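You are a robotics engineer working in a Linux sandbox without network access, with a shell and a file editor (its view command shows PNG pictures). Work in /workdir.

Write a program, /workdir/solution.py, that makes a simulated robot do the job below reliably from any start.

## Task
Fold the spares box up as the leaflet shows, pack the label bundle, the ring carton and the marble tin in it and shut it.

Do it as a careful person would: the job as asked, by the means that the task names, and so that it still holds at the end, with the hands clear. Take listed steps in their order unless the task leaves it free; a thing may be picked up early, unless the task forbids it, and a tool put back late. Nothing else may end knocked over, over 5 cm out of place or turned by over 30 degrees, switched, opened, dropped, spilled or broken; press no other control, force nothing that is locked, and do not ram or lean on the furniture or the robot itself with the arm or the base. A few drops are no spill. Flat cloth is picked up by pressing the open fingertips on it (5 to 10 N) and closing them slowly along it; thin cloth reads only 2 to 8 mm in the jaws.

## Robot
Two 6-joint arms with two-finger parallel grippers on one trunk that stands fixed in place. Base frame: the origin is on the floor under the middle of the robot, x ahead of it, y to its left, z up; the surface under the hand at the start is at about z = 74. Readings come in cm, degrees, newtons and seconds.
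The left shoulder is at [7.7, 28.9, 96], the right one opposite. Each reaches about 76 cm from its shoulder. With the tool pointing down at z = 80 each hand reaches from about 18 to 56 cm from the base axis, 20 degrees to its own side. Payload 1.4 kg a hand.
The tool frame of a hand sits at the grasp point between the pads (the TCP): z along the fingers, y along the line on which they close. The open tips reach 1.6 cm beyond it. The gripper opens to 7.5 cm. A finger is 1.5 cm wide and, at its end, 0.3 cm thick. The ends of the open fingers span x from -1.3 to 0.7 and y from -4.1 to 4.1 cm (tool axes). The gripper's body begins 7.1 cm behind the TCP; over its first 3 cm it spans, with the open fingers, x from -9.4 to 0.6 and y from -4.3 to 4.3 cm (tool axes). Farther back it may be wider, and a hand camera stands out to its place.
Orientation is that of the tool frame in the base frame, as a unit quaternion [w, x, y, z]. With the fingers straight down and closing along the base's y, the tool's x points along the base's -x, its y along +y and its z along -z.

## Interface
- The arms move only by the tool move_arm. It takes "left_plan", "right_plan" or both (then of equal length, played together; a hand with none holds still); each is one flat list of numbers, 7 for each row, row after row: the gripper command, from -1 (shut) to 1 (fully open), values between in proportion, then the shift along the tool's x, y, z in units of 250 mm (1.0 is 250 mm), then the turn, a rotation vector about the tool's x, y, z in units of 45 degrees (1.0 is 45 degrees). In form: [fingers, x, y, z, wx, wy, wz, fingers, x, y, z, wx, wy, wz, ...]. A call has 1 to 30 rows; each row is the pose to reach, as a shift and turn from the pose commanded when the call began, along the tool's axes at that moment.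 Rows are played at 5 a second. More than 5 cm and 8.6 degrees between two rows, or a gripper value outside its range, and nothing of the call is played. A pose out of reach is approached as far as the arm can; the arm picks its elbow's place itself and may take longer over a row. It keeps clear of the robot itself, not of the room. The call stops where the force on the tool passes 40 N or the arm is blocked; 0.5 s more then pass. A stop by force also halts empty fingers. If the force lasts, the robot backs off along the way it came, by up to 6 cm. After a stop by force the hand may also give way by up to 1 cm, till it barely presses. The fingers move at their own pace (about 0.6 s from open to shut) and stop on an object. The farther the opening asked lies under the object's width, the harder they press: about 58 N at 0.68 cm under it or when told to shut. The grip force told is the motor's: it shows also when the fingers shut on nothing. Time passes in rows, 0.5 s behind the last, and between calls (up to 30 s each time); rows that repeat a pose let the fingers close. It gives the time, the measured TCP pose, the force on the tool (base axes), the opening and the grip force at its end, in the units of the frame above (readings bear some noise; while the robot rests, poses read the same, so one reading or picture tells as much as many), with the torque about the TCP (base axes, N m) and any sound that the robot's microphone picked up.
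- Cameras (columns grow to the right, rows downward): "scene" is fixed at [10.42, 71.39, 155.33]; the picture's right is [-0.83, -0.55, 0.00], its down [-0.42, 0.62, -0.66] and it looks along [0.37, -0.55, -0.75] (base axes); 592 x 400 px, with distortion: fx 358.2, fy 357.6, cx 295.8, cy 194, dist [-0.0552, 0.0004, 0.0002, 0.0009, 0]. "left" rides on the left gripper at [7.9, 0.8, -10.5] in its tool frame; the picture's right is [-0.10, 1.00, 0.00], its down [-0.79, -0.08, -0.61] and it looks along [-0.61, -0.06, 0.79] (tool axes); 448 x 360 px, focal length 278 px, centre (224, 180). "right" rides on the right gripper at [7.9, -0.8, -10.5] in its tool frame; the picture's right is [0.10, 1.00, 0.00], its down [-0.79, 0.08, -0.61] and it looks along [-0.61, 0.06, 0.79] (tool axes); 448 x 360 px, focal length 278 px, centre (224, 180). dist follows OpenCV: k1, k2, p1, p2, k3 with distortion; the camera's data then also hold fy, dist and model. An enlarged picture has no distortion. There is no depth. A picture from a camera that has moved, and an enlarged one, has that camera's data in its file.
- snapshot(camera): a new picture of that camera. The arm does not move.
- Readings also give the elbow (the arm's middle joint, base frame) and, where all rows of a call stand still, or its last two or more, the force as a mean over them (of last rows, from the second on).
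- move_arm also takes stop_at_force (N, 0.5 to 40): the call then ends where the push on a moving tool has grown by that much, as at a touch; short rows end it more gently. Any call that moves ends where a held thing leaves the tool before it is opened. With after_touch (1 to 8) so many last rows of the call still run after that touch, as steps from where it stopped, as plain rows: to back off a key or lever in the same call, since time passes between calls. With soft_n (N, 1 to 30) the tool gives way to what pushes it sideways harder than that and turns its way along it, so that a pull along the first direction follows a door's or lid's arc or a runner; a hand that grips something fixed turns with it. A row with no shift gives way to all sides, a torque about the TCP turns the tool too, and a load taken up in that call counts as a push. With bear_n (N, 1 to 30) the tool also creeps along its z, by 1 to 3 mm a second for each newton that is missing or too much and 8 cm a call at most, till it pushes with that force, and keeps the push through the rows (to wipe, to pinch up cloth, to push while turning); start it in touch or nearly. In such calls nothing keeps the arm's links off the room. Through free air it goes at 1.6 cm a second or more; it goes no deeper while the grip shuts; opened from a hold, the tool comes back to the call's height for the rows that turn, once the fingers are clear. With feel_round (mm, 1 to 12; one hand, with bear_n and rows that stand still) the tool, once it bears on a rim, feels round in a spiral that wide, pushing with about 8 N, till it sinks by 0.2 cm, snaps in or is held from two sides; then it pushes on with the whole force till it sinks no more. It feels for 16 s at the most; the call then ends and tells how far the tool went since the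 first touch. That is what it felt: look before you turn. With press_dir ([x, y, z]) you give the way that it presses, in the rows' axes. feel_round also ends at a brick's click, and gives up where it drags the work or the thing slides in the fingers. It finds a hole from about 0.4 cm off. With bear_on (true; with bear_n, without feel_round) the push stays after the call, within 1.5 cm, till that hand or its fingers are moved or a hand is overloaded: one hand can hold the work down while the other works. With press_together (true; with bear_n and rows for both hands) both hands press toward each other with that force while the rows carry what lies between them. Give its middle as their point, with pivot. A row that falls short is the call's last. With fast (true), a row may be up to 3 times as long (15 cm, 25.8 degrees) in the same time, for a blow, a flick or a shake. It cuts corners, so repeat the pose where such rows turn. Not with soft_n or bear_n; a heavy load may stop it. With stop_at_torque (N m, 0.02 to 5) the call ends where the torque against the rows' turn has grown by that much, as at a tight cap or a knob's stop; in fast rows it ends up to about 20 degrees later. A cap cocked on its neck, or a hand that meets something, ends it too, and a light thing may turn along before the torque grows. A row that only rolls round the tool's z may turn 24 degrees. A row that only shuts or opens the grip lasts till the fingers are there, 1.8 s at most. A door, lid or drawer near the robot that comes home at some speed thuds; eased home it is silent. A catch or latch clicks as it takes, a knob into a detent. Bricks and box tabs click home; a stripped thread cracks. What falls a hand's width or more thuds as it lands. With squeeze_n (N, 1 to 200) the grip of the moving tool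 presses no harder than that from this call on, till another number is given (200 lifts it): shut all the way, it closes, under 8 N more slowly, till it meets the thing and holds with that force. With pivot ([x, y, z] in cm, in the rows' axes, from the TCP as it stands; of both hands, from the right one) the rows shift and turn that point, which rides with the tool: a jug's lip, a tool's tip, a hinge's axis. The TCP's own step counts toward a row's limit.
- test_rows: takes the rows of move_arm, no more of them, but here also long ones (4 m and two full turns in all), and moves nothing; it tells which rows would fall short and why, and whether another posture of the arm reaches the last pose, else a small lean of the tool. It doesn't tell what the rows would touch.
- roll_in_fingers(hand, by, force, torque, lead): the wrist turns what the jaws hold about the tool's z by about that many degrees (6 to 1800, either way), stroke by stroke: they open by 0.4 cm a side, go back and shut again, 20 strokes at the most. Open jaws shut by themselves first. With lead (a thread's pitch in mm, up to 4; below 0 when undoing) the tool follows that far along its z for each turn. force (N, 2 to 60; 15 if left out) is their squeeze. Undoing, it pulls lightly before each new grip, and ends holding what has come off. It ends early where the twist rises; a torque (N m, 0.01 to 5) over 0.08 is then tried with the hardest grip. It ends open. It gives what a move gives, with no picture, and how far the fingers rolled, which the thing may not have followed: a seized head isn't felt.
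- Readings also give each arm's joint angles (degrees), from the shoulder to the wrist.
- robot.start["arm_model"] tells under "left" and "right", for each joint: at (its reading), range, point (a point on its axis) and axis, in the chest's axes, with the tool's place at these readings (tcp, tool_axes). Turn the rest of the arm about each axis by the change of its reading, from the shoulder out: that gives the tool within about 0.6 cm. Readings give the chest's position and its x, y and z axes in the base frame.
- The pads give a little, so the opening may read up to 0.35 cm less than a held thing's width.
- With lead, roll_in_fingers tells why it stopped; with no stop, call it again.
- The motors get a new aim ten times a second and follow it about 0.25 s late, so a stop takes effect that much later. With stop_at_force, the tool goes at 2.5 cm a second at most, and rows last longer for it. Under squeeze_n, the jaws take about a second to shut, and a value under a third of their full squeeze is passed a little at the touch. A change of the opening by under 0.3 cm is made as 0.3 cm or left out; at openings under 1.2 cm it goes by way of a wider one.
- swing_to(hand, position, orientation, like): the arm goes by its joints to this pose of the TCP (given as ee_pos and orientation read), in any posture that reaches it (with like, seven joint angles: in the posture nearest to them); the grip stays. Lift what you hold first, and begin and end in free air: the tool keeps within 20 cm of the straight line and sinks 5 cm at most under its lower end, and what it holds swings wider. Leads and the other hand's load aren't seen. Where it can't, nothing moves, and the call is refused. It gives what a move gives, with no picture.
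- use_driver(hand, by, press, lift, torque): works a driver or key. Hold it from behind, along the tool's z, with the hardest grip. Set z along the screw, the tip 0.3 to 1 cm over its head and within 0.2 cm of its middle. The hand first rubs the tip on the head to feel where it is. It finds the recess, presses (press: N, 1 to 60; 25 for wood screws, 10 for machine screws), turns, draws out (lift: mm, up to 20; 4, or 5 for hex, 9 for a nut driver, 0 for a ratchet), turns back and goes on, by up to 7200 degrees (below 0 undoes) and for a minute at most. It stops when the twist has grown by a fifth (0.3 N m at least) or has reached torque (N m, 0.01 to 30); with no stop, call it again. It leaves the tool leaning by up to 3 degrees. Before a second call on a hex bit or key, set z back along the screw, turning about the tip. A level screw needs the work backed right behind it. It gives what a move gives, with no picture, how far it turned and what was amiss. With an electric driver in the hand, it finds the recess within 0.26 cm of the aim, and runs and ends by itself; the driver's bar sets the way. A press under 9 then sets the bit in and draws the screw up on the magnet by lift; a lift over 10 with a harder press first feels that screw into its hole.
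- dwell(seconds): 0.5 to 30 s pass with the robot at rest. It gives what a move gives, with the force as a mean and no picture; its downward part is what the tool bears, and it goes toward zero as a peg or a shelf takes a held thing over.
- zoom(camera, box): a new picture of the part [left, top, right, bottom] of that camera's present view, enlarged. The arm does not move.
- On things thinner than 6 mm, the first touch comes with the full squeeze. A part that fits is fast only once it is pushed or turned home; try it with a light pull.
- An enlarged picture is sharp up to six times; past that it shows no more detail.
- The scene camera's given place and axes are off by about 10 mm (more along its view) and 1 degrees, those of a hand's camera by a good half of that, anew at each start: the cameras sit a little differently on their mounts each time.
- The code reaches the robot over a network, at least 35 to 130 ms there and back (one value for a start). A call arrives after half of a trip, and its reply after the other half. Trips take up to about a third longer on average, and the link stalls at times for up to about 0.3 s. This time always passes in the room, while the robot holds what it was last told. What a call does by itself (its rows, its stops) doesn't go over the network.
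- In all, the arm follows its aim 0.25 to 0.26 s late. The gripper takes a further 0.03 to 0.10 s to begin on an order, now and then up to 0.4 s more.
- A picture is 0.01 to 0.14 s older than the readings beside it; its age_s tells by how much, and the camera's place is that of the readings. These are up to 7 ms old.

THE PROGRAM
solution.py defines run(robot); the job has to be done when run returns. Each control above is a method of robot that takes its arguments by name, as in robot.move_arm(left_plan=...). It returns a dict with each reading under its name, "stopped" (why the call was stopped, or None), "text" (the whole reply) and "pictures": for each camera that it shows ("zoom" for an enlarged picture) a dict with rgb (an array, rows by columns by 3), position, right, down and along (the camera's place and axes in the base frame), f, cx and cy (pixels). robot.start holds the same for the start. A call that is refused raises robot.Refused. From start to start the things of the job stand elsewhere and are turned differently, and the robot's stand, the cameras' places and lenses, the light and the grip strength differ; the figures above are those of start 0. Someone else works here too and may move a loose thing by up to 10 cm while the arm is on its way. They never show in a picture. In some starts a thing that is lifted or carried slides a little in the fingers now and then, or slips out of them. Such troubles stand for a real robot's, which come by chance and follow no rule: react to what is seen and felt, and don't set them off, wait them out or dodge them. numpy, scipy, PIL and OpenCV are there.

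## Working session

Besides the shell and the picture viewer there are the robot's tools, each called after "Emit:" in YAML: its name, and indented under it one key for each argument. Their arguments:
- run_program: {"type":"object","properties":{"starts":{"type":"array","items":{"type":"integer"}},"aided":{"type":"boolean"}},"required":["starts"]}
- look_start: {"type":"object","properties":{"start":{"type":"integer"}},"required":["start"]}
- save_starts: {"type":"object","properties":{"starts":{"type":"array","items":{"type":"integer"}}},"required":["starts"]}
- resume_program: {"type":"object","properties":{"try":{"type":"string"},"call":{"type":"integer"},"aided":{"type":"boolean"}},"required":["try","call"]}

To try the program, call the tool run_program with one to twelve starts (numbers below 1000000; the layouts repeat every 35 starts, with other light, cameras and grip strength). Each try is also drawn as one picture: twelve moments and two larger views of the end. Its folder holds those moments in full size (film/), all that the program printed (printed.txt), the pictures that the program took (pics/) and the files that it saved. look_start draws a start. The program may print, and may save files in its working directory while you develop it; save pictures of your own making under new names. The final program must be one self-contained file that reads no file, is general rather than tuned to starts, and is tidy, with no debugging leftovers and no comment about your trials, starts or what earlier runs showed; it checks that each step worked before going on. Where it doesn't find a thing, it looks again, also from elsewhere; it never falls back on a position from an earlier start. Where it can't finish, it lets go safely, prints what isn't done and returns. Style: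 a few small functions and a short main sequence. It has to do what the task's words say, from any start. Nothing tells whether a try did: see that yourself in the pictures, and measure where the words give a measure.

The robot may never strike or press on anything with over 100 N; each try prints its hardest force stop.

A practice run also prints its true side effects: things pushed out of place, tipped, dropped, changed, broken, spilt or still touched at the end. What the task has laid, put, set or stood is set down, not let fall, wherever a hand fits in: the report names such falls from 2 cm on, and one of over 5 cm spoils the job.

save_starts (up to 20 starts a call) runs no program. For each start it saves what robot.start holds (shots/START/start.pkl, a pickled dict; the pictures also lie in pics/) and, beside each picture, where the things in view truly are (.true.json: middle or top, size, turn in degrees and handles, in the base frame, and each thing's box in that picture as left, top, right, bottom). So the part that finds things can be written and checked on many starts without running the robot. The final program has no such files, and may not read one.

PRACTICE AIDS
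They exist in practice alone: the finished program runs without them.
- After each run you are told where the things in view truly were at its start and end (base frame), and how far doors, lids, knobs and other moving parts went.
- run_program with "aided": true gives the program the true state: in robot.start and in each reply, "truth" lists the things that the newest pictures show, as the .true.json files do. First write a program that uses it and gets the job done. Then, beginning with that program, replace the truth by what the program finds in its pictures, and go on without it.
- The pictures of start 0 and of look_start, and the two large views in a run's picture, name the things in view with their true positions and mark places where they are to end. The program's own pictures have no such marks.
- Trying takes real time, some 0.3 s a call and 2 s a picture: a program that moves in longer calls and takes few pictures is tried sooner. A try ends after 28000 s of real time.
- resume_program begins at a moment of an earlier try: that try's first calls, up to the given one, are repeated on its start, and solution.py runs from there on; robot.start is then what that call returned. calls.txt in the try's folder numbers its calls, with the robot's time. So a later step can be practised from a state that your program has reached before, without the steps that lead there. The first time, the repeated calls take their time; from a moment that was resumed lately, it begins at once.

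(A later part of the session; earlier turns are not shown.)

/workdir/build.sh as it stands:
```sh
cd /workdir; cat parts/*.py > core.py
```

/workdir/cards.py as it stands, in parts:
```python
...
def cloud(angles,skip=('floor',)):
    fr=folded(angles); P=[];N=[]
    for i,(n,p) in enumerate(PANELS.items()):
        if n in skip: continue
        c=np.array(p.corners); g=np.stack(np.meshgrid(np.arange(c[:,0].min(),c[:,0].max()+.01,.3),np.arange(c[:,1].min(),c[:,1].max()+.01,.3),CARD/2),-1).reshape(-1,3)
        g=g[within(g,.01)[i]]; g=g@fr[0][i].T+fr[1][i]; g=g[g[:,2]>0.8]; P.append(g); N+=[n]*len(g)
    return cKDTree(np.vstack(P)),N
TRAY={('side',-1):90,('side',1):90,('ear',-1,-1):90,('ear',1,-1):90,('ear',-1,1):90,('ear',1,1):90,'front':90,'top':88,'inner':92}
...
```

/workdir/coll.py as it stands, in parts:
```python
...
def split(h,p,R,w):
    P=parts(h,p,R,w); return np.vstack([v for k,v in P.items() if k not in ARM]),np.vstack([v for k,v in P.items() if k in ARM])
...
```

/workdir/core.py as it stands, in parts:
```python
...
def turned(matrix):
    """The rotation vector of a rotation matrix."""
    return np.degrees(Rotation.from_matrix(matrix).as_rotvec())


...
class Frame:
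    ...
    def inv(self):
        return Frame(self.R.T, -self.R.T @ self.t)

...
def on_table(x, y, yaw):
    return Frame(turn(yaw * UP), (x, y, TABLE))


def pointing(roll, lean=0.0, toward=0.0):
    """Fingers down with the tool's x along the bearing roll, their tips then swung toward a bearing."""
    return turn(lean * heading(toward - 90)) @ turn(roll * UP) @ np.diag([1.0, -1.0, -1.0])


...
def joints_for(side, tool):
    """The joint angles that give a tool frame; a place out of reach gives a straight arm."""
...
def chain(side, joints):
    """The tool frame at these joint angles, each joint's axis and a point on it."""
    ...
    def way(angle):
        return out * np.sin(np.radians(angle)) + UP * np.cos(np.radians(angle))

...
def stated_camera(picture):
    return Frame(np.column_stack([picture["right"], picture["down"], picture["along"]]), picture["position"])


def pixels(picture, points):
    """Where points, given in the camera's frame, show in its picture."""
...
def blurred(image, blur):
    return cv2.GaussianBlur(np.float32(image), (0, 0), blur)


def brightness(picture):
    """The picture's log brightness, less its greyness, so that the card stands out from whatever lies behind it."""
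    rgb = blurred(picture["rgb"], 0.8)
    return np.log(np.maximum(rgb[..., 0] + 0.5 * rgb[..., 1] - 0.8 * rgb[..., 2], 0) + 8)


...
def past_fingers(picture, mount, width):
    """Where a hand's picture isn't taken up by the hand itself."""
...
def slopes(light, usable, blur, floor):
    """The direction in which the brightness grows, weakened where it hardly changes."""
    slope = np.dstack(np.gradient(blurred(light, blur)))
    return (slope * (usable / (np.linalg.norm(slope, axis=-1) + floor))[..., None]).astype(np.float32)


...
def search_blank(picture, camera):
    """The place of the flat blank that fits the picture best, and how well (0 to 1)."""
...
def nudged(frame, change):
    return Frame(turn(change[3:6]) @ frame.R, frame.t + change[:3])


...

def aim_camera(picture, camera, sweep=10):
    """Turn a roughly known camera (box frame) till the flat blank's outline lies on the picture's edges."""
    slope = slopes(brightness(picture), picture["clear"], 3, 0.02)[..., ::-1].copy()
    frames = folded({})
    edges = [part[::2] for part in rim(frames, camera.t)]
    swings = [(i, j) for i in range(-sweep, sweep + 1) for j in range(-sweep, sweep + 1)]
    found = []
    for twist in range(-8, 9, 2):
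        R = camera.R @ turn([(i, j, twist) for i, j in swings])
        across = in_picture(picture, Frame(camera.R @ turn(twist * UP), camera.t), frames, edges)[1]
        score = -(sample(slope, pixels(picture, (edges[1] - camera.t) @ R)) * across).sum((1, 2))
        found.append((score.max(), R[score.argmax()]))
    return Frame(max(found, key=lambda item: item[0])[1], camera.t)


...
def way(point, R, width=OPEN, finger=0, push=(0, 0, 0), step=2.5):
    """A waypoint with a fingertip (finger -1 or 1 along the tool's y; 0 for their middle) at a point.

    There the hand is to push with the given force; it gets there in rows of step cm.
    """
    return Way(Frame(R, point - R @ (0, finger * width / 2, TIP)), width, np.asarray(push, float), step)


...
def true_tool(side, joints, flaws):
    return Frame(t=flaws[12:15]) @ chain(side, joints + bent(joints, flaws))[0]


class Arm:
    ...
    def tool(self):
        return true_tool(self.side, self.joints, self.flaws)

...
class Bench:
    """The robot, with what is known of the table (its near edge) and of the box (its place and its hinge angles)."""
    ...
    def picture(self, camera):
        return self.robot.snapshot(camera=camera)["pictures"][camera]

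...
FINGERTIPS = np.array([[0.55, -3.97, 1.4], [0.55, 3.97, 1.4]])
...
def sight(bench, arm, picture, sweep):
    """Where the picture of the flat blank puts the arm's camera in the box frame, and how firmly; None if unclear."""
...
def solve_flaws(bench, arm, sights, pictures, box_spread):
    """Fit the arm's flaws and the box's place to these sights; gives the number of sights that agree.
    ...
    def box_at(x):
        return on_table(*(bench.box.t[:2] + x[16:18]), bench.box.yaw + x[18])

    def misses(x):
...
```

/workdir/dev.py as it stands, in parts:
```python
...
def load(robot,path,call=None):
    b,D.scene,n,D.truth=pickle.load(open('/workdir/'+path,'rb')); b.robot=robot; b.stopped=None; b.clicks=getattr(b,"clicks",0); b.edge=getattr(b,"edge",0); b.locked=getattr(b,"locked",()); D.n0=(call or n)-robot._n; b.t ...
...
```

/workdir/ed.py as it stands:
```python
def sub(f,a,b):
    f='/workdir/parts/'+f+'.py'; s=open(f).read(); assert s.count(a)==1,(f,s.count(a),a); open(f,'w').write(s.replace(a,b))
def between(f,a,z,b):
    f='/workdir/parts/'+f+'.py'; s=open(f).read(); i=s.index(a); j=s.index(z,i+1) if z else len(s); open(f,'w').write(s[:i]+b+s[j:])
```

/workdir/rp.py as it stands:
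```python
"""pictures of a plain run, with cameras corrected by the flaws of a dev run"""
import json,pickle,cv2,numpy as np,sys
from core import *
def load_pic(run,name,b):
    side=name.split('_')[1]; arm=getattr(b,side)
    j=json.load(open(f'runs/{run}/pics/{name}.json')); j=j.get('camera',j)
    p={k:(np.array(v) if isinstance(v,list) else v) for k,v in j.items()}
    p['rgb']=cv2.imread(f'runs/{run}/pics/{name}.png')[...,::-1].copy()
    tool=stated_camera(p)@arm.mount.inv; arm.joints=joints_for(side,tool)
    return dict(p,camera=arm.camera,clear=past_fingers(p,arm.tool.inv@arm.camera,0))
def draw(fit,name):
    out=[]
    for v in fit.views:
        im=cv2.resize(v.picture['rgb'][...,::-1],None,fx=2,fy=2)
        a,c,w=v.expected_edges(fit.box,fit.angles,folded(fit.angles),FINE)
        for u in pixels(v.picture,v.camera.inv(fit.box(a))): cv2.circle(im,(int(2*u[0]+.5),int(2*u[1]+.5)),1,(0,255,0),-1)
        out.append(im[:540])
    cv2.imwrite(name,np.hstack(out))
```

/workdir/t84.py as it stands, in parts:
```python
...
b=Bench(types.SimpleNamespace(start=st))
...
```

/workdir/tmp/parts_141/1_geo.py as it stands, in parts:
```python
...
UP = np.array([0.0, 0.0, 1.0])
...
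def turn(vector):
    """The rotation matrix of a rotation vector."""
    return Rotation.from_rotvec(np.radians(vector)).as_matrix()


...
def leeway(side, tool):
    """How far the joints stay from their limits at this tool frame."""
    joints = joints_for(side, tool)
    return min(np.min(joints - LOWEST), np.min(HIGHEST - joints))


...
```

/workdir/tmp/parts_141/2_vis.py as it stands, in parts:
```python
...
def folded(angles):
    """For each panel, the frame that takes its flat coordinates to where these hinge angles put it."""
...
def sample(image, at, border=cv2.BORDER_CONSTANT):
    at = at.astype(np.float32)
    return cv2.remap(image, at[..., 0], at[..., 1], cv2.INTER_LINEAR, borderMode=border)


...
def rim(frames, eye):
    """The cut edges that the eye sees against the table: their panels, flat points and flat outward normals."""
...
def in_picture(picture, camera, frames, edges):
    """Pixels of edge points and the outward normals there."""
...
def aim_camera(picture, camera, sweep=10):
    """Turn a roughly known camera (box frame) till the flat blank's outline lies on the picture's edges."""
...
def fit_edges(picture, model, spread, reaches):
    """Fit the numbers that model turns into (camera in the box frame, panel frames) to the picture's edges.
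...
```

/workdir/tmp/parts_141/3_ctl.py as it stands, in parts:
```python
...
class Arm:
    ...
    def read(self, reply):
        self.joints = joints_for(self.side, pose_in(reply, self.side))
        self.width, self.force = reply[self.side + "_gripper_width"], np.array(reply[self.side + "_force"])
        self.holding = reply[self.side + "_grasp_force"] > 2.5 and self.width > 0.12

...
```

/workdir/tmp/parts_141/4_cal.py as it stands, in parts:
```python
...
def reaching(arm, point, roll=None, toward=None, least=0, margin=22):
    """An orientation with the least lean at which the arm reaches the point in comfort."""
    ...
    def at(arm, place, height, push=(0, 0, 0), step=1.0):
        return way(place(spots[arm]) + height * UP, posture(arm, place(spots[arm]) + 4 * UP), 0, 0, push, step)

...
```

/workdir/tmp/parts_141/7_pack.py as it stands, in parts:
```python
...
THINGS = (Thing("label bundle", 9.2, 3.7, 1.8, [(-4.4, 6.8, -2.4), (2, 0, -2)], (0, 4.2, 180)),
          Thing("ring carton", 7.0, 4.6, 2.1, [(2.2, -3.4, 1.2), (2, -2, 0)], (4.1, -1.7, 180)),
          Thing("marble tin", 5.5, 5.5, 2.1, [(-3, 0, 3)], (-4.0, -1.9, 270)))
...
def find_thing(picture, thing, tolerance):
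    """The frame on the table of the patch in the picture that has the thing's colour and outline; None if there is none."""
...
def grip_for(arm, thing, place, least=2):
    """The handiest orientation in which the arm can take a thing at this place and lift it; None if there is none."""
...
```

```bash
cd /workdir; cp core.py tmp/core_141.py; cat > /tmp/e.py <<'X'
from ed import *
between('4_cal','    def misses(x):','    arm.flaws, bench.box = x[:16]','''    def misses(x):
        mount, parts = nudged(arm.mount, x[6:12]), []
        for joints, seen, weight in sights:
            camera = box_at(x).inv @ true_tool(arm.side, joints, x) @ mount
            parts.append(weight @ np.r_[camera.t - seen.t, turned(camera.R @ seen.R.T)])
        if tips is not None:
            parts.append(1.5 * (pixels(pictures[0], mount.inv(FINGERTIPS)) - tips).ravel())
        return np.concatenate(parts)

    def costs(x, softness):
        """The misses, the big ones softened as they may stem from a false sight, and the unlikeliness of the flaws."""
        miss, drift = misses(x), true_tool(arm.side, ahead, x).t - chain(arm.side, ahead)[0].t
        return np.r_[miss / (1 + (miss / 1.8) ** 2) ** softness, x / spread, drift[:2] / 0.4]

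    x = np.r_[arm.flaws, 0, 0, 0]
    for softness in (0.22, 0.38):
        x = least_squares(costs, x, x_scale=spread, ftol=1e-3, args=(softness,)).x
    agreeing = np.sum(np.abs(misses(x)[:6 * len(sights)]).reshape(-1, 6).max(1) < 8)
''')
X
PYTHONPATH=. python3 /tmp/e.py; sh build.sh; sed -n '/^def solve_flaws/,/^def gauge/p' core.py | tail -22
cat > t86.py <<'X'
import sys,types,glob,os,json,pickle,cv2,numpy as np,importlib
from multiprocessing import Pool
sys.path.insert(0,'tmp')
np.set_printoptions(precision=1,suppress=True,linewidth=200)
st0=pickle.load(open('shots/0/start.pkl','rb'))
def go(args):
    run,mod=args; c=importlib.import_module(mod); b=c.Bench(types.SimpleNamespace(start=st0))
    def raw(name):
        j=json.load(open(f'runs/{run}/pics/{name}.json')); p={k:(np.array(v) if isinstance(v,list) else v) for k,v in j.items()}
        p['rgb']=cv2.imread(f'runs/{run}/pics/{name}.png')[...,::-1].copy(); return p
    def pic(name):
        p=raw(name); arm=getattr(b,name.split('_')[1]); arm.joints=c.joints_for(arm.side,c.stated_camera(p)@arm.mount.inv)
        return dict(p,camera=arm.camera,clear=c.past_fingers(p,arm.tool.inv@arm.camera,7.5))
    names=[os.path.basename(f)[:-4] for f in sorted(glob.glob(f'runs/{run}/pics/*.png'))]
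    g=sorted([c.search_blank(p,c.stated_camera(p)) for p in map(raw,names[:3])],key=lambda g:-g[1]); b.box=g[0][0]; names=names[3:]
    p=pic(names[0]); s=c.sight(b,b.left,p,10); c.solve_flaws(b,b.left,[s],[p],2.5)
    def gauge_(arm,names,spread):
        S,P,a=[],[],0
        for nm in names:
            P.append(pic(nm)); s=c.sight(b,arm,P[-1],10 if len(S)<3 else 5)
            if s: S.append(s); a=c.solve_flaws(b,arm,S,P,spread)
        return f'{a}/{len(S)}'
    r=[n for n in names if 'right' in n][:8]; a1=gauge_(b.right,r,2.5); f1=b.right.flaws.copy(); box1=b.box
    k=next(k for k in range(9,len(names)) if all('left' in n for n in names[k:k+8]) and 'right' in names[k+8])
    b.box=c.on_table(37.8,14.8,1); p=pic(names[k-1]); s=c.sight(b,b.left,p,10)
    if s: c.solve_flaws(b,b.left,[s],[p],2.5)
    a2=gauge_(b.left,names[k:k+8],2.5); a3=gauge_(b.right,names[k+8:k+16],0.01)
    return run,a1,a2,a3,f1,b.right.flaws,b.left.flaws
if __name__=='__main__':
    import core
    runs=sorted(os.path.basename(d) for p in sys.argv[1:] for d in glob.glob('runs/'+p))
    R=Pool(2).map(go,[(r,m) for r in runs for m in ('core_141','core')])
    def diff(side,f,g):
        y=-1 if side=='right' else 1
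        return max(np.linalg.norm(core.true_tool(side,j,f)(0,0,1.6)-core.true_tool(side,j,g)(0,0,1.6)) for j in [core.joints_for(side,core.way(np.array(p),core.pointing(r,20,0)).tool) for p,r in (((35,15*y,76),180),((52,12*y,76),180-95*y),((35,-5*y,76),180-90*y))])
    for o,n in zip(R[::2],R[1::2]): print(o[0][4:],'old',*o[1:4],'%.1f'%diff('right',o[4],o[5]),'| new',*n[1:4],'%.1f'%diff('right',n[4],n[5]),'| final new-old %.2f %.2f'%(diff('right',o[5],n[5]),diff('left',o[6],n[6])))
X
time OMP_NUM_THREADS=1 python3 t86.py '141_*' '136_*'
```

```text
        for joints, seen, weight in sights:
            camera = box_at(x).inv @ true_tool(arm.side, joints, x) @ mount
            parts.append(weight @ np.r_[camera.t - seen.t, turned(camera.R @ seen.R.T)])
        if tips is not None:
            parts.append(1.5 * (pixels(pictures[0], mount.inv(FINGERTIPS)) - tips).ravel())
        return np.concatenate(parts)

    def costs(x, softness):
        """The misses, the big ones softened as they may stem from a false sight, and the unlikeliness of the flaws."""
        miss, drift = misses(x), true_tool(arm.side, ahead, x).t - chain(arm.side, ahead)[0].t
        return np.r_[miss / (1 + (miss / 1.8) ** 2) ** softness, x / spread, drift[:2] / 0.4]

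    x = np.r_[arm.flaws, 0, 0, 0]
    for softness in (0.22, 0.38):
        x = least_squares(costs, x, x_scale=spread, ftol=1e-3, args=(softness,)).x
    agreeing = np.sum(np.abs(misses(x)[:6 * len(sights)]).reshape(-1, 6).max(1) < 8)
    arm.flaws, bench.box = x[:16], box_at(x)
    arm.goal = arm.goal._replace(tool=arm.tool)
    return agreeing


def gauge(bench, arm, box_spread):multiprocessing.pool.RemoteTraceback: 
"""
Traceback (most recent call last):
  File "/workdir/t86.py", line 24, in go
    k=next(k for k in range(9,len(names)) if all('left' in n for n in names[k:k+8]) and 'right' in names[k+8])
  File "/workdir/t86.py", line 24, in <genexpr>
    k=next(k for k in range(9,len(names)) if all('left' in n for n in names[k:k+8]) and 'right' in names[k+8])
                                                                                                   ~~~~~^^^^^
IndexError: list index out of range
"""

The above exception was the direct cause of the following exception:

Traceback (most recent call last):
  File "/workdir/t86.py", line 32, in <module>
    R=Pool(2).map(go,[(r,m) for r in runs for m in ('core_141','core')])
IndexError: list index out of range

real	2m30.200s
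user	4m35.107s
sys	0m1.203s
```

```bash
cd /workdir; python3 - <<'X'
s=open('t86.py').read()
s=s.replace("    k=next(k for k in range(9,len(names)) if all('left' in n for n in names[k:k+8]) and 'right' in names[k+8])\n","    k=next((k for k in range(9,len(names)-16) if all('left' in n for n in names[k:k+8]) and 'right' in names[k+8]),None)\n    if k is None: return run,a1,'-','-',f1,f1,f1\n")
open('t86.py','w').write(s)
X
time OMP_NUM_THREADS=1 python3 t86.py '141_*' '136_*'
```

```text
start30 old 8/8 8/8 8/8 0.7 | new 8/8 8/8 8/8 0.6 | final new-old 0.07 0.01
start31 old 7/7 8/8 8/8 0.8 | new 7/7 8/8 8/8 0.7 | final new-old 0.02 0.01
start32 old 8/8 8/8 7/7 0.9 | new 8/8 8/8 7/7 0.8 | final new-old 0.13 0.01
start33 old 7/8 - - 0.0 | new 7/8 - - 0.0 | final new-old 0.07 0.09
start34 old 6/7 8/8 8/8 0.5 | new 6/7 8/8 8/8 0.4 | final new-old 0.02 0.02
start45 old 8/8 8/8 8/8 0.2 | new 8/8 8/8 8/8 0.2 | final new-old 0.03 0.02
start47 old 8/8 8/8 8/8 0.4 | new 8/8 8/8 8/8 0.4 | final new-old 0.08 0.02
start48 old 7/8 8/8 8/8 0.6 | new 7/8 8/8 8/8 0.5 | final new-old 0.06 0.03
start52 old 8/8 8/8 8/8 0.5 | new 8/8 8/8 8/8 0.4 | final new-old 0.06 0.01
start53 old 8/8 8/8 8/8 0.5 | new 8/8 8/8 8/8 0.5 | final new-old 0.06 0.01
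start35 old 6/7 8/8 8/8 0.7 | new 6/7 8/8 8/8 0.6 | final new-old 0.17 0.23
start36 old 6/7 8/8 8/8 0.6 | new 7/7 8/8 8/8 0.5 | final new-old 0.06 0.05
start38 old 8/8 8/8 8/8 0.2 | new 8/8 8/8 8/8 0.2 | final new-old 0.03 0.01
start40 old 8/8 8/8 8/8 0.7 | new 8/8 8/8 8/8 0.7 | final new-old 0.07 0.03
start41 old 8/8 8/8 8/8 0.6 | new 8/8 8/8 8/8 0.6 | final new-old 0.04 0.01
start42 old 8/8 8/8 8/8 0.6 | new 8/8 8/8 8/8 0.5 | final new-old 0.04 0.04
start43 old 8/8 8/8 8/8 0.3 | new 8/8 8/8 8/8 0.3 | final new-old 0.05 0.02
start44 old 8/8 8/8 8/8 0.6 | new 8/8 8/8 8/8 0.6 | final new-old 0.06 0.01
start46 old 1/4 8/8 8/8 3.3 | new 3/4 8/8 8/8 2.9 | final new-old 0.08 0.01
start49 old 8/8 8/8 8/8 0.8 | new 8/8 8/8 8/8 0.8 | final new-old 0.08 0.01
real	2m37.249s
user	5m6.153s
sys	0m1.224s
```

```bash
cd /workdir; python3 t84.py 141_start46; cat > t87.py <<'X'
from rp import *
import types,glob,os
np.set_printoptions(precision=1,suppress=True,linewidth=200)
run='141_start46'; b=Bench(types.SimpleNamespace(start=pickle.load(open('shots/46/start.pkl','rb'))))
b.box=on_table(49.2,21.8,-7.7); out=[]
for nm in '006 009 011 013 016 018 020 023'.split():
    p=load_pic(run,nm+'_right',b); arm=b.right; p['clear']=past_fingers(p,arm.tool.inv@arm.camera,7.5)
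    c0=b.box.inv@arm.camera; rough=aim_camera(p,c0,10); fr=folded({})
    x,info,m=fit_edges(p,lambda x:(nudged(rough,x),fr),[2]*3+[4]*3,(14,8,5,3,3)); cam=nudged(rough,x)
    e=rim(fr,cam.t); at,_=in_picture(p,cam,fr,e); vis=sample(p['clear'],at[None])[0]>.9
    print(nm,turned(c0.R.T@rough.R),x,len(m),vis.sum())
    im=p['rgb'][...,::-1].copy()
    for u in pixels(p,c0.inv(e[1])): cv2.circle(im,(int(u[0]),int(u[1])),1,(0,0,255),-1)
    for u in at: cv2.circle(im,(int(u[0]),int(u[1])),1,(0,255,0),-1)
    out.append(im[:270])
cv2.imwrite('my/a.png',np.vstack([np.hstack(out[:4]),np.hstack(out[4:])]))
X
python3 t87.py
```

```text
[(array([49.3, 22.3]), -6, np.float32(0.69)), (array([50. , 22.3]), -9, np.float32(0.44)), (array([48.7, -0.3]), -99, np.float32(0.22))]
1 [49.2 21.8 74. ] -7.696209355948636
006_right 1 1 [50.4 23.2] -8.4 [ 0.6 -0.7 -0.5 -0.4 -1.8 -1.4  0.1  0.1 -0.1  0.   0.1 -0.1 -0.5  0.1  0.  -0. ]
009_right 1 2 [50.4 22. ] -7.2 [ 0.2  0.2 -0.3 -1.1 -1.8 -3.1  0.3 -0.7 -0.  -0.2  0.2 -0.  -0.4  0.6 -0.   0. ]
011_right None
013_right 1 3 [46.9 22. ] -6.4 [-1.5 -1.1  0.1 -4.5 -3.6  3.   0.4  0.2  0.6  0.   0.1  0.1 -2.1  1.3 -0.3 -0.2]
016_right 2 4 [45.7 22.6] -4.5 [-0.6 -2.6  0.7 -1.2 -4.8  0.6  0.8 -0.   0.3  0.8  0.1  0.  -0.9  1.5 -0.2 -0.3]
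018_right None
020_right None
023_right None
006 [ 1.  1. -4.] [-0.5 -1.3  0.9 -0.2  0.1 -0.4] 208 233
009 [ 3. -8. -2.] [ 0.1 -0.6  0.9 -0.  -1.2 -0.2] 77 171
011 [ 8. -6. -2.] [ 0.  -0.2  0.4 -0.  -1.7  0. ] 56 128
013 [-2.  1.  2.] [ 0.1 -0.1  0.2 -2.6 -5.6  2. ] 74 92
016 [-1. -8. -2.] [-0.2 -0.2  0.8 -0.7 -0.5  0.1] 58 215
018 [ 1.  0. -6.] [-0.2 -0.7  0.9  1.4  1.5 -1.1] 48 51
020 [-3. -0. -0.] [ 0.1 -1.7 -0.2 -0.4 -0.9  1.7] 62 105
023 [-0. -1. -4.] [-0.2 -0.2  1.   0.9  0.3  0.6] 73 77
```

View /workdir/my/a.png

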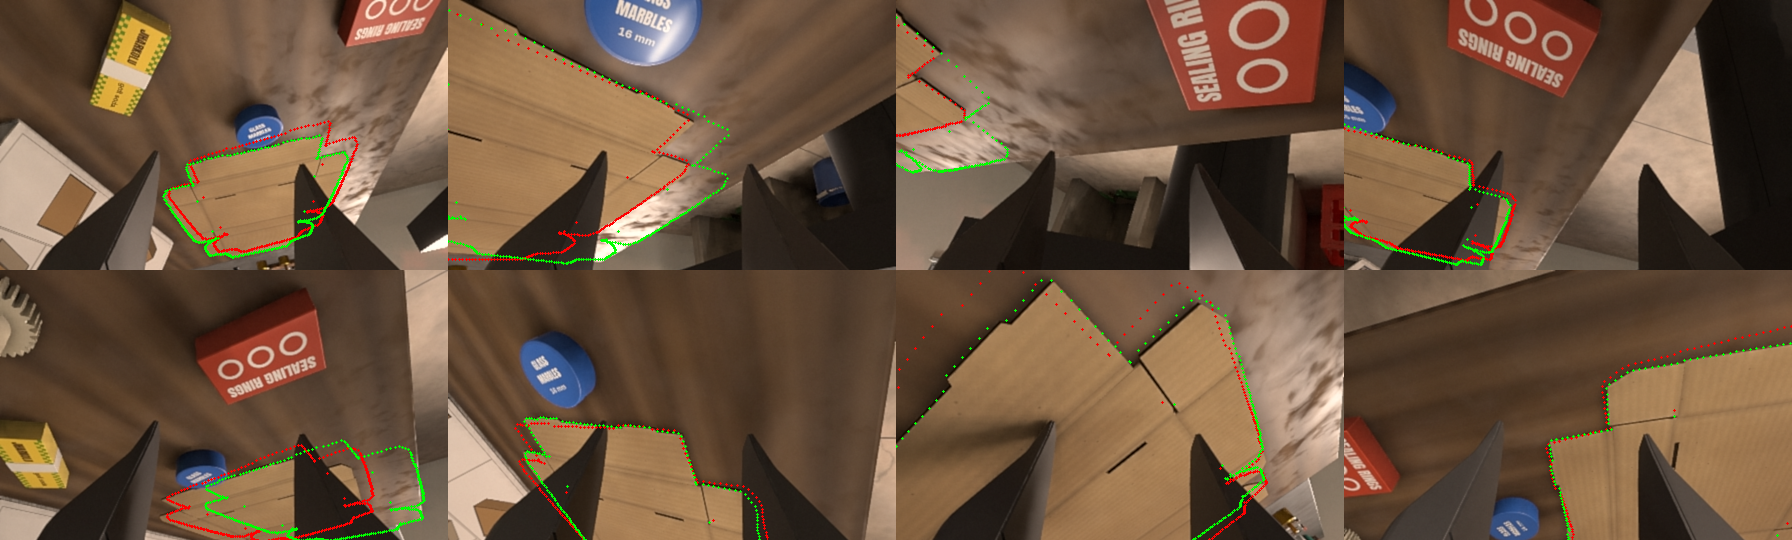

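```bash
cd /workdir; cat > /tmp/e.py <<'X'
from ed import *
sub('2_vis','''def brightness(picture):
    """The picture's log brightness, less its greyness, so that the card stands out from whatever lies behind it."""
    rgb = blurred(picture["rgb"], 0.8)
    return np.log(np.maximum(rgb[..., 0] + 0.5 * rgb[..., 1] - 0.8 * rgb[..., 2], 0) + 8)''','''def brightness(picture, grey=0.8):
    """The picture's log brightness, less its greyness, so that the card stands out from glare and whatever lies behind it."""
    return np.log(np.maximum(blurred(picture["rgb"], 0.8) @ np.float32((1, 0.5, -grey)), 0) + 8)''')
sub('2_vis','slope = slopes(brightness(picture), picture["clear"], 3, 0.02)','slope = slopes(brightness(picture, GREY), picture["clear"], 3, 0.02)')
sub('2_vis','def aim_camera(','GREY = 1.3\ndef aim_camera(')
X
PYTHONPATH=. python3 /tmp/e.py; sh build.sh; python3 t87.py
cat > t88.py <<'X'
import sys,types,glob,os,json,pickle,cv2,numpy as np
from multiprocessing import Pool
import core as c
np.set_printoptions(precision=1,suppress=True,linewidth=200)
st0=pickle.load(open('shots/0/start.pkl','rb'))
def go(run):
    b=c.Bench(types.SimpleNamespace(start=st0))
    def raw(name):
        j=json.load(open(f'runs/{run}/pics/{name}.json')); p={k:(np.array(v) if isinstance(v,list) else v) for k,v in j.items()}
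        p['rgb']=cv2.imread(f'runs/{run}/pics/{name}.png')[...,::-1].copy(); return p
    def pic(name):
        p=raw(name); arm=getattr(b,name.split('_')[1]); arm.joints=c.joints_for(arm.side,c.stated_camera(p)@arm.mount.inv)
        return dict(p,camera=arm.camera,clear=c.past_fingers(p,arm.tool.inv@arm.camera,7.5))
    names=[os.path.basename(f)[:-4] for f in sorted(glob.glob(f'runs/{run}/pics/*.png'))]
    g=sorted([c.search_blank(p,c.stated_camera(p)) for p in map(raw,names[:3])],key=lambda g:-g[1]); b.box=g[0][0]; names=names[3:]
    p=pic(names[0]); s=c.sight(b,b.left,p,10); c.solve_flaws(b,b.left,[s],[p],2.5); box0=b.box
    r=[n for n in names if 'right' in n][:8]; arm=b.right; fr=c.folded({})
    S,P=[],[]
    for nm in r:
        P.append(pic(nm)); s=c.sight(b,arm,P[-1],10 if len(S)<3 else 5)
        if s: S.append(s); a=c.solve_flaws(b,arm,S,P,2.5)
    F,box=arm.flaws,b.box; out=[]
    for nm in r:
        arm.flaws=F; p=pic(nm); good=box.inv@arm.camera; arm.flaws=0*F; c0=box0.inv@arm.camera; row=[]
        for c.GREY in (0.8,1.1,1.3,1.5):
            rough=c.aim_camera(p,c0,10); x,info,m=c.fit_edges(p,lambda x:(c.nudged(rough,x),fr),[2]*3+[4]*3,(14,8,5,3,3)); cam=c.nudged(rough,x)
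            e=c.rim(fr,cam.t); at,_=c.in_picture(p,cam,fr,e); vis=c.sample(p['clear'],at[None])[0]>.9
            err=np.linalg.norm(c.pixels(p,good.inv(e[1]))-at,axis=1)[vis]
            row.append((len(m),vis.sum(),np.median(err) if len(err) else 99))
        out.append(row)
    return run,a,np.array(out)
if __name__=='__main__':
    runs=sorted(os.path.basename(d) for p in sys.argv[1:] for d in glob.glob('runs/'+p))
    R=Pool(2).map(go,runs); print([(r[0][9:],int(r[1])) for r in R]); A=np.concatenate([r[2] for r in R])
    for k in range(4):
        m,v,e=A[:,k].T; ok=(m>=60); good=e<5
        print(k,'good',(ok&good).sum(),'ratio pct',np.percentile(100*(m/np.maximum(v,1))[ok&good],[0,2,5,10,50]),'false',[(round(a/b,2),round(x)) for a,b,x in A[ok&~good,k]],'few',(~ok).sum())
X
time OMP_NUM_THREADS=1 python3 t88.py '141_*' '136_*' '130_*'
```

```text
006 [ 1.  1. -4.] [-0.5 -1.3  0.9 -0.2  0.1 -0.4] 208 233
009 [ 3. -8. -2.] [ 0.1 -0.6  0.9 -0.  -1.2 -0.2] 77 171
011 [ 8. -6. -2.] [ 0.  -0.2  0.4 -0.  -1.7  0. ] 56 128
013 [-1.  1.  2.] [ 0.1 -0.2  0.2 -1.7 -5.3  2.2] 75 92
016 [-1. -8. -2.] [-0.2 -0.2  0.8 -0.7 -0.5  0.1] 58 215
018 [ 1.  0. -6.] [-0.2 -0.7  0.9  1.4  1.5 -1.1] 48 51
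020 [-3. -0. -0.] [ 0.1 -1.7 -0.2 -0.4 -0.9  1.7] 62 106
023 [-1. -1. -6.] [-0.3 -0.2  0.9  2.2  1.  -0.9] 74 76
[('20', 8), ('21', 7), ('22', 8), ('23', 7), ('24', 8), ('25', 8), ('26', 7), ('27', 8), ('28', 8), ('29', 7), ('30', 8), ('31', 7), ('32', 8), ('33', 7), ('34', 6), ('45', 8), ('47', 8), ('48', 7), ('52', 8), ('53', 8), ('35', 6), ('36', 8), ('38', 8), ('40', 8), ('41', 8), ('42', 8), ('43', 8), ('44', 8), ('46', 6), ('49', 8)]
0 good 209 ratio pct [53.5 72.8 79.9 82.4 92.8] false [(np.float64(0.33), 43), (np.float64(0.94), 28), (np.float64(0.97), 8), (np.float64(0.73), 12), (np.float64(0.57), 7), (np.float64(0.97), 5), (np.float64(0.94), 19), (np.float64(0.97), 8), (np.float64(0.54), 13), (np.float64(0.68), 19), (np.float64(0.86), 7), (np.float64(0.52), 12), (np.float64(0.31), 30), (np.float64(0.91), 37), (np.float64(0.9), 9), (np.float64(0.6), 6), (np.float64(0.96), 6), (np.float64(0.38), 25), (np.float64(0.77), 6), (np.float64(0.53), 37), (np.float64(0.31), 58), (np.float64(0.29), 54), (np.float64(0.59), 15)] few 8
1 good 212 ratio pct [64.4 72.6 79.4 82.4 92.7] false [(np.float64(0.94), 28), (np.float64(0.97), 8), (np.float64(0.73), 12), (np.float64(0.57), 7), (np.float64(0.97), 5), (np.float64(0.94), 19), (np.float64(0.97), 8), (np.float64(0.54), 13), (np.float64(0.68), 19), (np.float64(0.5), 14), (np.float64(0.86), 7), (np.float64(0.52), 12), (np.float64(0.91), 37), (np.float64(0.9), 9), (np.float64(0.6), 6), (np.float64(0.96), 6), (np.float64(0.4), 14), (np.float64(0.77), 6), (np.float64(0.56), 35), (np.float64(0.31), 58), (np.float64(0.29), 54), (np.float64(0.59), 15)] few 6
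2 good 213 ratio pct [64.4 72.6 79.3 82.5 92.8] false [(np.float64(0.94), 28), (np.float64(0.97), 8), (np.float64(0.73), 12), (np.float64(0.57), 7), (np.float64(0.97), 5), (np.float64(0.94), 19), (np.float64(0.97), 8), (np.float64(0.68), 19), (np.float64(0.5), 14), (np.float64(0.86), 7), (np.float64(0.52), 12), (np.float64(0.91), 37), (np.float64(0.43), 13), (np.float64(0.9), 9), (np.float64(0.91), 8), (np.float64(0.96), 6), (np.float64(0.63), 10), (np.float64(0.77), 6), (np.float64(0.56), 35), (np.float64(0.32), 59), (np.float64(0.29), 54), (np.float64(0.59), 15)] few 5
3 good 215 ratio pct [61.  71.  78.  81.7 92.6] false [(np.float64(0.94), 28), (np.float64(0.97), 8), (np.float64(0.73), 12), (np.float64(0.57), 7), (np.float64(0.97), 5), (np.float64(0.94), 19), (np.float64(0.97), 8), (np.float64(0.68), 19), (np.float64(0.86), 7), (np.float64(0.56), 6), (np.float64(0.81), 35), (np.float64(0.43), 13), (np.float64(0.9), 9), (np.float64(0.91), 8), (np.float64(0.96), 6), (np.float64(0.63), 10), (np.float64(0.77), 6), (np.float64(0.32), 59), (np.float64(0.29), 54), (np.float64(0.59), 15)] few 5
real	1m27.182s
user	2m39.805s
sys	0m0.530s
```

```bash
cd /workdir; grep -n "fit_edges\|in_picture\|rim(\|folded({})\|free_place\|room_on_table\|make_room\|clear_table\|lies_well\|drag(" core.py | cut -c1-140; cat ed.py; cat mock.py | head -40
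```

```text
291:def rim(frames, eye):
306:    _, points, normals = rim(folded({}), 100 * UP)
322:def in_picture(picture, camera, frames, edges):
347:    frames = folded({})
348:    edges = [part[::2] for part in rim(frames, camera.t)]
353:        across = in_picture(picture, Frame(camera.R @ turn(twist * UP), camera.t), frames, edges)[1]
359:def fit_edges(picture, model, spread, reaches):
367:        edges = rim(frames, camera.t)
368:        at, across = in_picture(picture, camera, frames, edges)
637:    rough, frames = aim_camera(picture, bench.box.inv @ arm.camera, sweep), folded({})
638:    x, information, matched = fit_edges(picture, lambda x: (nudged(rough, x), frames), [2] * 3 + [4] * 3, (14, 8, 5, 3, 3))
1119:def arch_rim(bench):
1152:    def pinch_rim(self, front, total):
1231:        arch_rim(bench)
1234:    front.pinch_rim(bent_by(bench, "front"), max(total, 25))
1245:        press_rim(bench)
1253:def press_rim(bench):
1485:def room_on_table(bench, thing, place):
1497:def lies_well(bench, thing, place, needed, margin=0.0):
1502:def free_place(bench, thing, place, needed, pull):
1504:    room, corners = room_on_table(bench, thing, place), place(outline(thing))
1511:    return next((target for target in targets if lies_well(bench, thing, target, needed, 0.8)), place)
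1514:def drag(bench, thing, place, needed, pull=False):
1519:    target = free_place(bench, thing, place, needed, pull)
1525:def make_room(bench, thing, needed, pull=False):
1529:        if lies_well(bench, thing, place, needed):
1531:        drag(bench, thing, place, needed, pull)
1535:def clear_table(bench, needed):
1541:    waiting = [thing for thing in THINGS if thing.name in places and not lies_well(bench, thing, places[thing.name], needed)]
1544:        tried(bench, make_room, bench, thing, needed, thing is not waiting[-1])
1590:    place = make_room(bench, thing, needed)
1594:        drag(bench, thing, place, needed)
1684:        if clear_table(bench, needed):
def sub(f,a,b):
    f='/workdir/parts/'+f+'.py'; s=open(f).read(); assert s.count(a)==1,(f,s.count(a),a); open(f,'w').write(s.replace(a,b))
def between(f,a,z,b):
    f='/workdir/parts/'+f+'.py'; s=open(f).read(); i=s.index(a); j=s.index(z,i+1) if z else len(s); open(f,'w').write(s[:i]+b+s[j:])
"""kinematic stand-in for the robot: checks reach, row sizes, hand-hand, hand-chest and hand-table clearance"""
import sys,pickle,json,os,glob,importlib.util,numpy as np
from scipy.spatial.transform import Rotation as Rot
sys.path.insert(0,'/workdir')
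from kin import *; import coll
class Refused(Exception): pass
class Mock:
    Refused=Refused
    def __init__(s,n,start=None):
        s.start=start or pickle.load(open(f'/workdir/shots/{n}/start.pkl','rb')); s.pics=pickle.load(open(f'/workdir/shots/{n}/start.pkl','rb'))['pictures']
        T={}
        for f in glob.glob(f'/workdir/shots/{n}/pics/*.true.json'):
            t=json.load(open(f)); T.update({x['name']:x for x in (t if isinstance(t,list) else t['things'])})
        s.start['truth']=list(T.values()); s._n=0; s.P={}; s.w={}
        for h in BASE:
            q=s.start[h+'_orientation']; s.P[h]=(np.array(s.start[h+'_ee_pos']),Rot.from_quat([*q[1:],q[0]]).as_matrix()); s.w[h]=s.start[h+'_gripper_width']
    def reply(s):
        r={k:v for k,v in s.start.items()}; r['text']=''; r['stopped']=None
        for h in BASE:
            q=Rot.from_matrix(s.P[h][1]).as_quat(); r[h+'_ee_pos']=list(s.P[h][0]); r[h+'_orientation']=[q[3],*q[:3]]; r[h+'_gripper_width']=s.w[h]
        return r
    def move_arm(s,left_plan=None,right_plan=None,**kw):
        s._n+=1; pl={h:np.reshape(v,(-1,7)) for h,v in (('left',left_plan),('right',right_plan)) if v is not None}
        P0=dict(s.P); bad={}
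        def note(k,v,*a):
            if k not in bad or v<bad[k][0]: bad[k]=(round(float(v),1),*a)
        n=len(next(iter(pl.values())))
        for i in range(n):
            for h,v in pl.items():
                p0,R0=P0[h]; p=p0+R0@v[i,1:4]*25; R=R0@Rot.from_rotvec(v[i,4:]*np.pi/4).as_matrix()
                if np.linalg.norm(p-s.P[h][0])>5.001 or np.degrees(Rot.from_matrix(s.P[h][1].T@R).magnitude())>8.6: note('STEP '+h,-1,i)
                s.P[h]=(p,R); s.w[h]=(v[i,0]+1)*3.75
                m=margin(h,p,R)
                if m<2: note('limit '+h,m,i,np.round(p,0),None if ik(h,p,R) is None else ik(h,p,R).round())
            if i%2 and i<n-1: continue
            A={h:coll.parts(h,*s.P[h],s.w[h]) for h in BASE}
            d=coll.dist(A['left'],A['right'],bool(os.environ.get('FF')))
            if d[0]<float(os.environ.get("GAP",1.2)): note('hands',d[0],i,*d[1:])
            for h in pl:
                for k,X in A[h].items():
```

```bash
cd /workdir; cat cards.py | head -30; cat > t89.py <<'X'
from cards import *
import types
b=Bench(types.SimpleNamespace(start=pickle.load(open('shots/0/start.pkl','rb')))); box=on_table(37.3,3,0)
tree,_=cloud({**TRAY,('wing',-1):97,('wing',1):97,'flap':55,'back':32})
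for p in ((57,-5),(54,-2),(53,-8),(57,-11),(62,-8),(62,-15),(50,-10),(45,-9),(37,-9),(28,-9),(23,-9),(66,-12)):
    P=np.array([*p,76.]); row=[]
    for roll in (275,250,225,200,130,105):
        R=turn((0, np.interp(P[0], (22, 29), (20, 0)), 0)) @ reaching(b.right,P+4*UP,roll,margin=12); T=way(P,R,0).tool
        X=np.vstack(list(coll.parts('right',T.t,T.R,0).values()))
        row.append(f"{np.degrees(np.arccos(-R[2,2])):2.0f}/{tree.query(box.inv(X))[0].min():3.1f}/{leeway('right',T):2.0f}/{X[np.linalg.norm(X-P,axis=1)>7,2].min()-74:3.1f}")
    print(p,*row,sep='  ')
X
python3 t89.py
```

```text
"""gap of the commanded hands to the card, row by row"""
from gaps import *
def cloud(angles,skip=('floor',)):
    fr=folded(angles); P=[];N=[]
    for i,(n,p) in enumerate(PANELS.items()):
        if n in skip: continue
        c=np.array(p.corners); g=np.stack(np.meshgrid(np.arange(c[:,0].min(),c[:,0].max()+.01,.3),np.arange(c[:,1].min(),c[:,1].max()+.01,.3),CARD/2),-1).reshape(-1,3)
        g=g[within(g,.01)[i]]; g=g@fr[0][i].T+fr[1][i]; g=g[g[:,2]>0.8]; P.append(g); N+=[n]*len(g)
    return cKDTree(np.vstack(P)),N
TRAY={('side',-1):90,('side',1):90,('ear',-1,-1):90,('ear',1,-1):90,('ear',-1,1):90,('ear',1,1):90,'front':90,'top':88,'inner':92}
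def rows_of(f,box,angles):
    out=[]; _plan=Arm.plan; on=[0]
    def plan(a,rows):
        if on[0]:
            fr=sys._getframe(1)
            while fr.f_code.co_name in ('move','work','move_both','<dictcomp>','mb'): fr=fr.f_back
            out.append((fr.f_code.co_name,a.side,rows))
        return _plan(a,rows)
    Arm.plan=plan
    def g(b): on[0]=1; f(b)
    trace(g,box,angles,99,False); Arm.plan=_plan
    return out
def card_gaps(f,box,angles,side,arm=False):
    tree,N=cloud(angles); B=on_table(*box).inv; res=[]
    for name,s,rows in rows_of(f,box,angles):
        if s!=side: continue
        L=[]
        for T,w in rows:
            best=(99,)
            for k,v in (coll.parts(s,T.t,T.R,w) if arm else {k:T(v) for k,v in coll.hand(w).items()}).items():
(57, -5)  15/5.1/19/6.7  21/4.4/29/7.3  21/5.3/22/7.9  21/5.3/20/8.0  15/6.4/24/6.5  12/5.7/22/6.1
(54, -2)  15/3.7/27/6.8  18/3.4/26/7.4  18/3.7/20/7.9  18/4.3/19/8.0  12/4.1/25/6.5   6/4.6/17/6.5
(53, -8)   6/3.4/27/6.8   9/4.2/25/7.1  12/4.1/28/7.5  12/4.2/27/7.7   3/5.3/19/6.8   0/5.0/22/6.8
(57, -11)   9/5.8/20/6.7  15/6.9/29/7.1  15/7.3/20/7.6  18/7.5/28/8.1  12/7.2/28/6.7   6/9.4/22/6.6
(62, -8)  24/7.5/27/6.3  27/8.2/25/7.1  30/8.1/28/7.1  30/6.6/26/7.3  24/6.1/26/6.4  18/9.7/19/5.9
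(62, -15)  18/8.2/27/6.3  21/11.2/25/7.0  24/11.9/26/7.5  24/12.3/22/7.9  18/8.1/18/6.8  15/10.5/23/6.2
(50, -10)   0/1.2/26/6.8   0/2.8/21/6.8   3/3.9/25/7.0   3/4.3/23/7.0   0/4.9/27/6.8   0/5.0/24/6.8
(45, -9)   0/0.2/36/6.8   0/0.2/32/6.8   0/0.4/30/6.8  nan/1.8/30/6.8   0/2.9/37/6.8   0/3.2/20/6.8
(37, -9)   0/0.1/47/6.8   0/0.2/45/6.8   0/0.4/44/6.8  nan/1.4/44/6.8   0/2.9/41/6.8   0/3.2/16/6.8
(28, -9)   3/0.2/52/6.7   3/0.2/51/6.6   3/0.3/51/6.5   3/1.3/51/6.5   3/2.8/34/6.6   3/3.2/ 8/6.6
(23, -9)  17/1.6/43/6.2  17/0.1/42/5.6  17/0.3/42/5.1  17/0.3/42/4.9  17/3.2/34/5.2  17/3.4/ 9/5.7
(66, -12)  27/10.3/20/6.0  30/12.5/17/6.8  33/12.3/19/6.7  36/10.7/26/5.7  30/7.0/24/6.4  27/11.0/27/5.5/workdir/t89.py:10: RuntimeWarning: invalid value encountered in arccos
  row.append(f"{np.degrees(np.arccos(-R[2,2])):2.0f}/{tree.query(box.inv(X))[0].min():3.1f}/{leeway('right',T):2.0f}/{X[np.linalg.norm(X-P,axis=1)>7,2].min()-74:3.1f}")
```

```bash
cd /workdir; cat > t90.py <<'X'
import sys; sys.path.insert(0,'tmp')
import t86,core as c,types,pickle,numpy as np,json,cv2
np.set_printoptions(precision=1,suppress=True,linewidth=200)
run='141_start44'; r=t86.go((run,'core')); b=c.Bench(types.SimpleNamespace(start=t86.st0)); b.right.flaws=r[5]; b.left.flaws=r[6]
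from rp import load_pic
for n in (508,510,527,540,543,560,573,577,584,591,593):
    p=load_pic(run,f'{n}_right',b); p['clear']=c.past_fingers(p,b.right.tool.inv@b.right.camera,7.5)
    f=[c.find_thing(p,t,0.7) for t in c.THINGS]; print(n,[None if x is None else (x.t[:2],round(x.yaw)) for x in f], f[0] is not None and c.grip_for(b.right,c.THINGS[0],f[0],12) is not None)
X
python3 t90.py
```

```text
508 [(array([ 57.3, -13.4]), 78), None, (array([ 52.2, -15.9]), 60)] False
510 [(array([ 57.1, -13.7]), 80), None, (array([ 52.1, -16. ]), 23)] False
527 [(array([ 57.1, -13.4]), 80), None, (array([ 52.1, -15.5]), 154)] False
540 [(array([ 58.1, -16.8]), 80), None, (array([ 52.3, -15.9]), -15)] False
543 [(array([ 57.6, -16.7]), 79), None, (array([ 52.1, -16.1]), 37)] True
560 [(array([ 57.7, -16.4]), 80), (array([ 42.3, -16.7]), 131), (array([ 52.3, -15.6]), 22)] False
573 [(array([54.5, -4.4]), 86), None, (array([ 51.4, -15.4]), 15)] False
577 [(array([54.5, -4.3]), 86), None, (array([ 51.4, -15.4]), 105)] False
584 [(array([54.3, -3.9]), 84), None, None] False
591 [(array([45.7,  1.5]), 84), None, (array([ 51.4, -15.4]), 45)] True
593 [(array([45. ,  2.4]), 84), None, None] True
```

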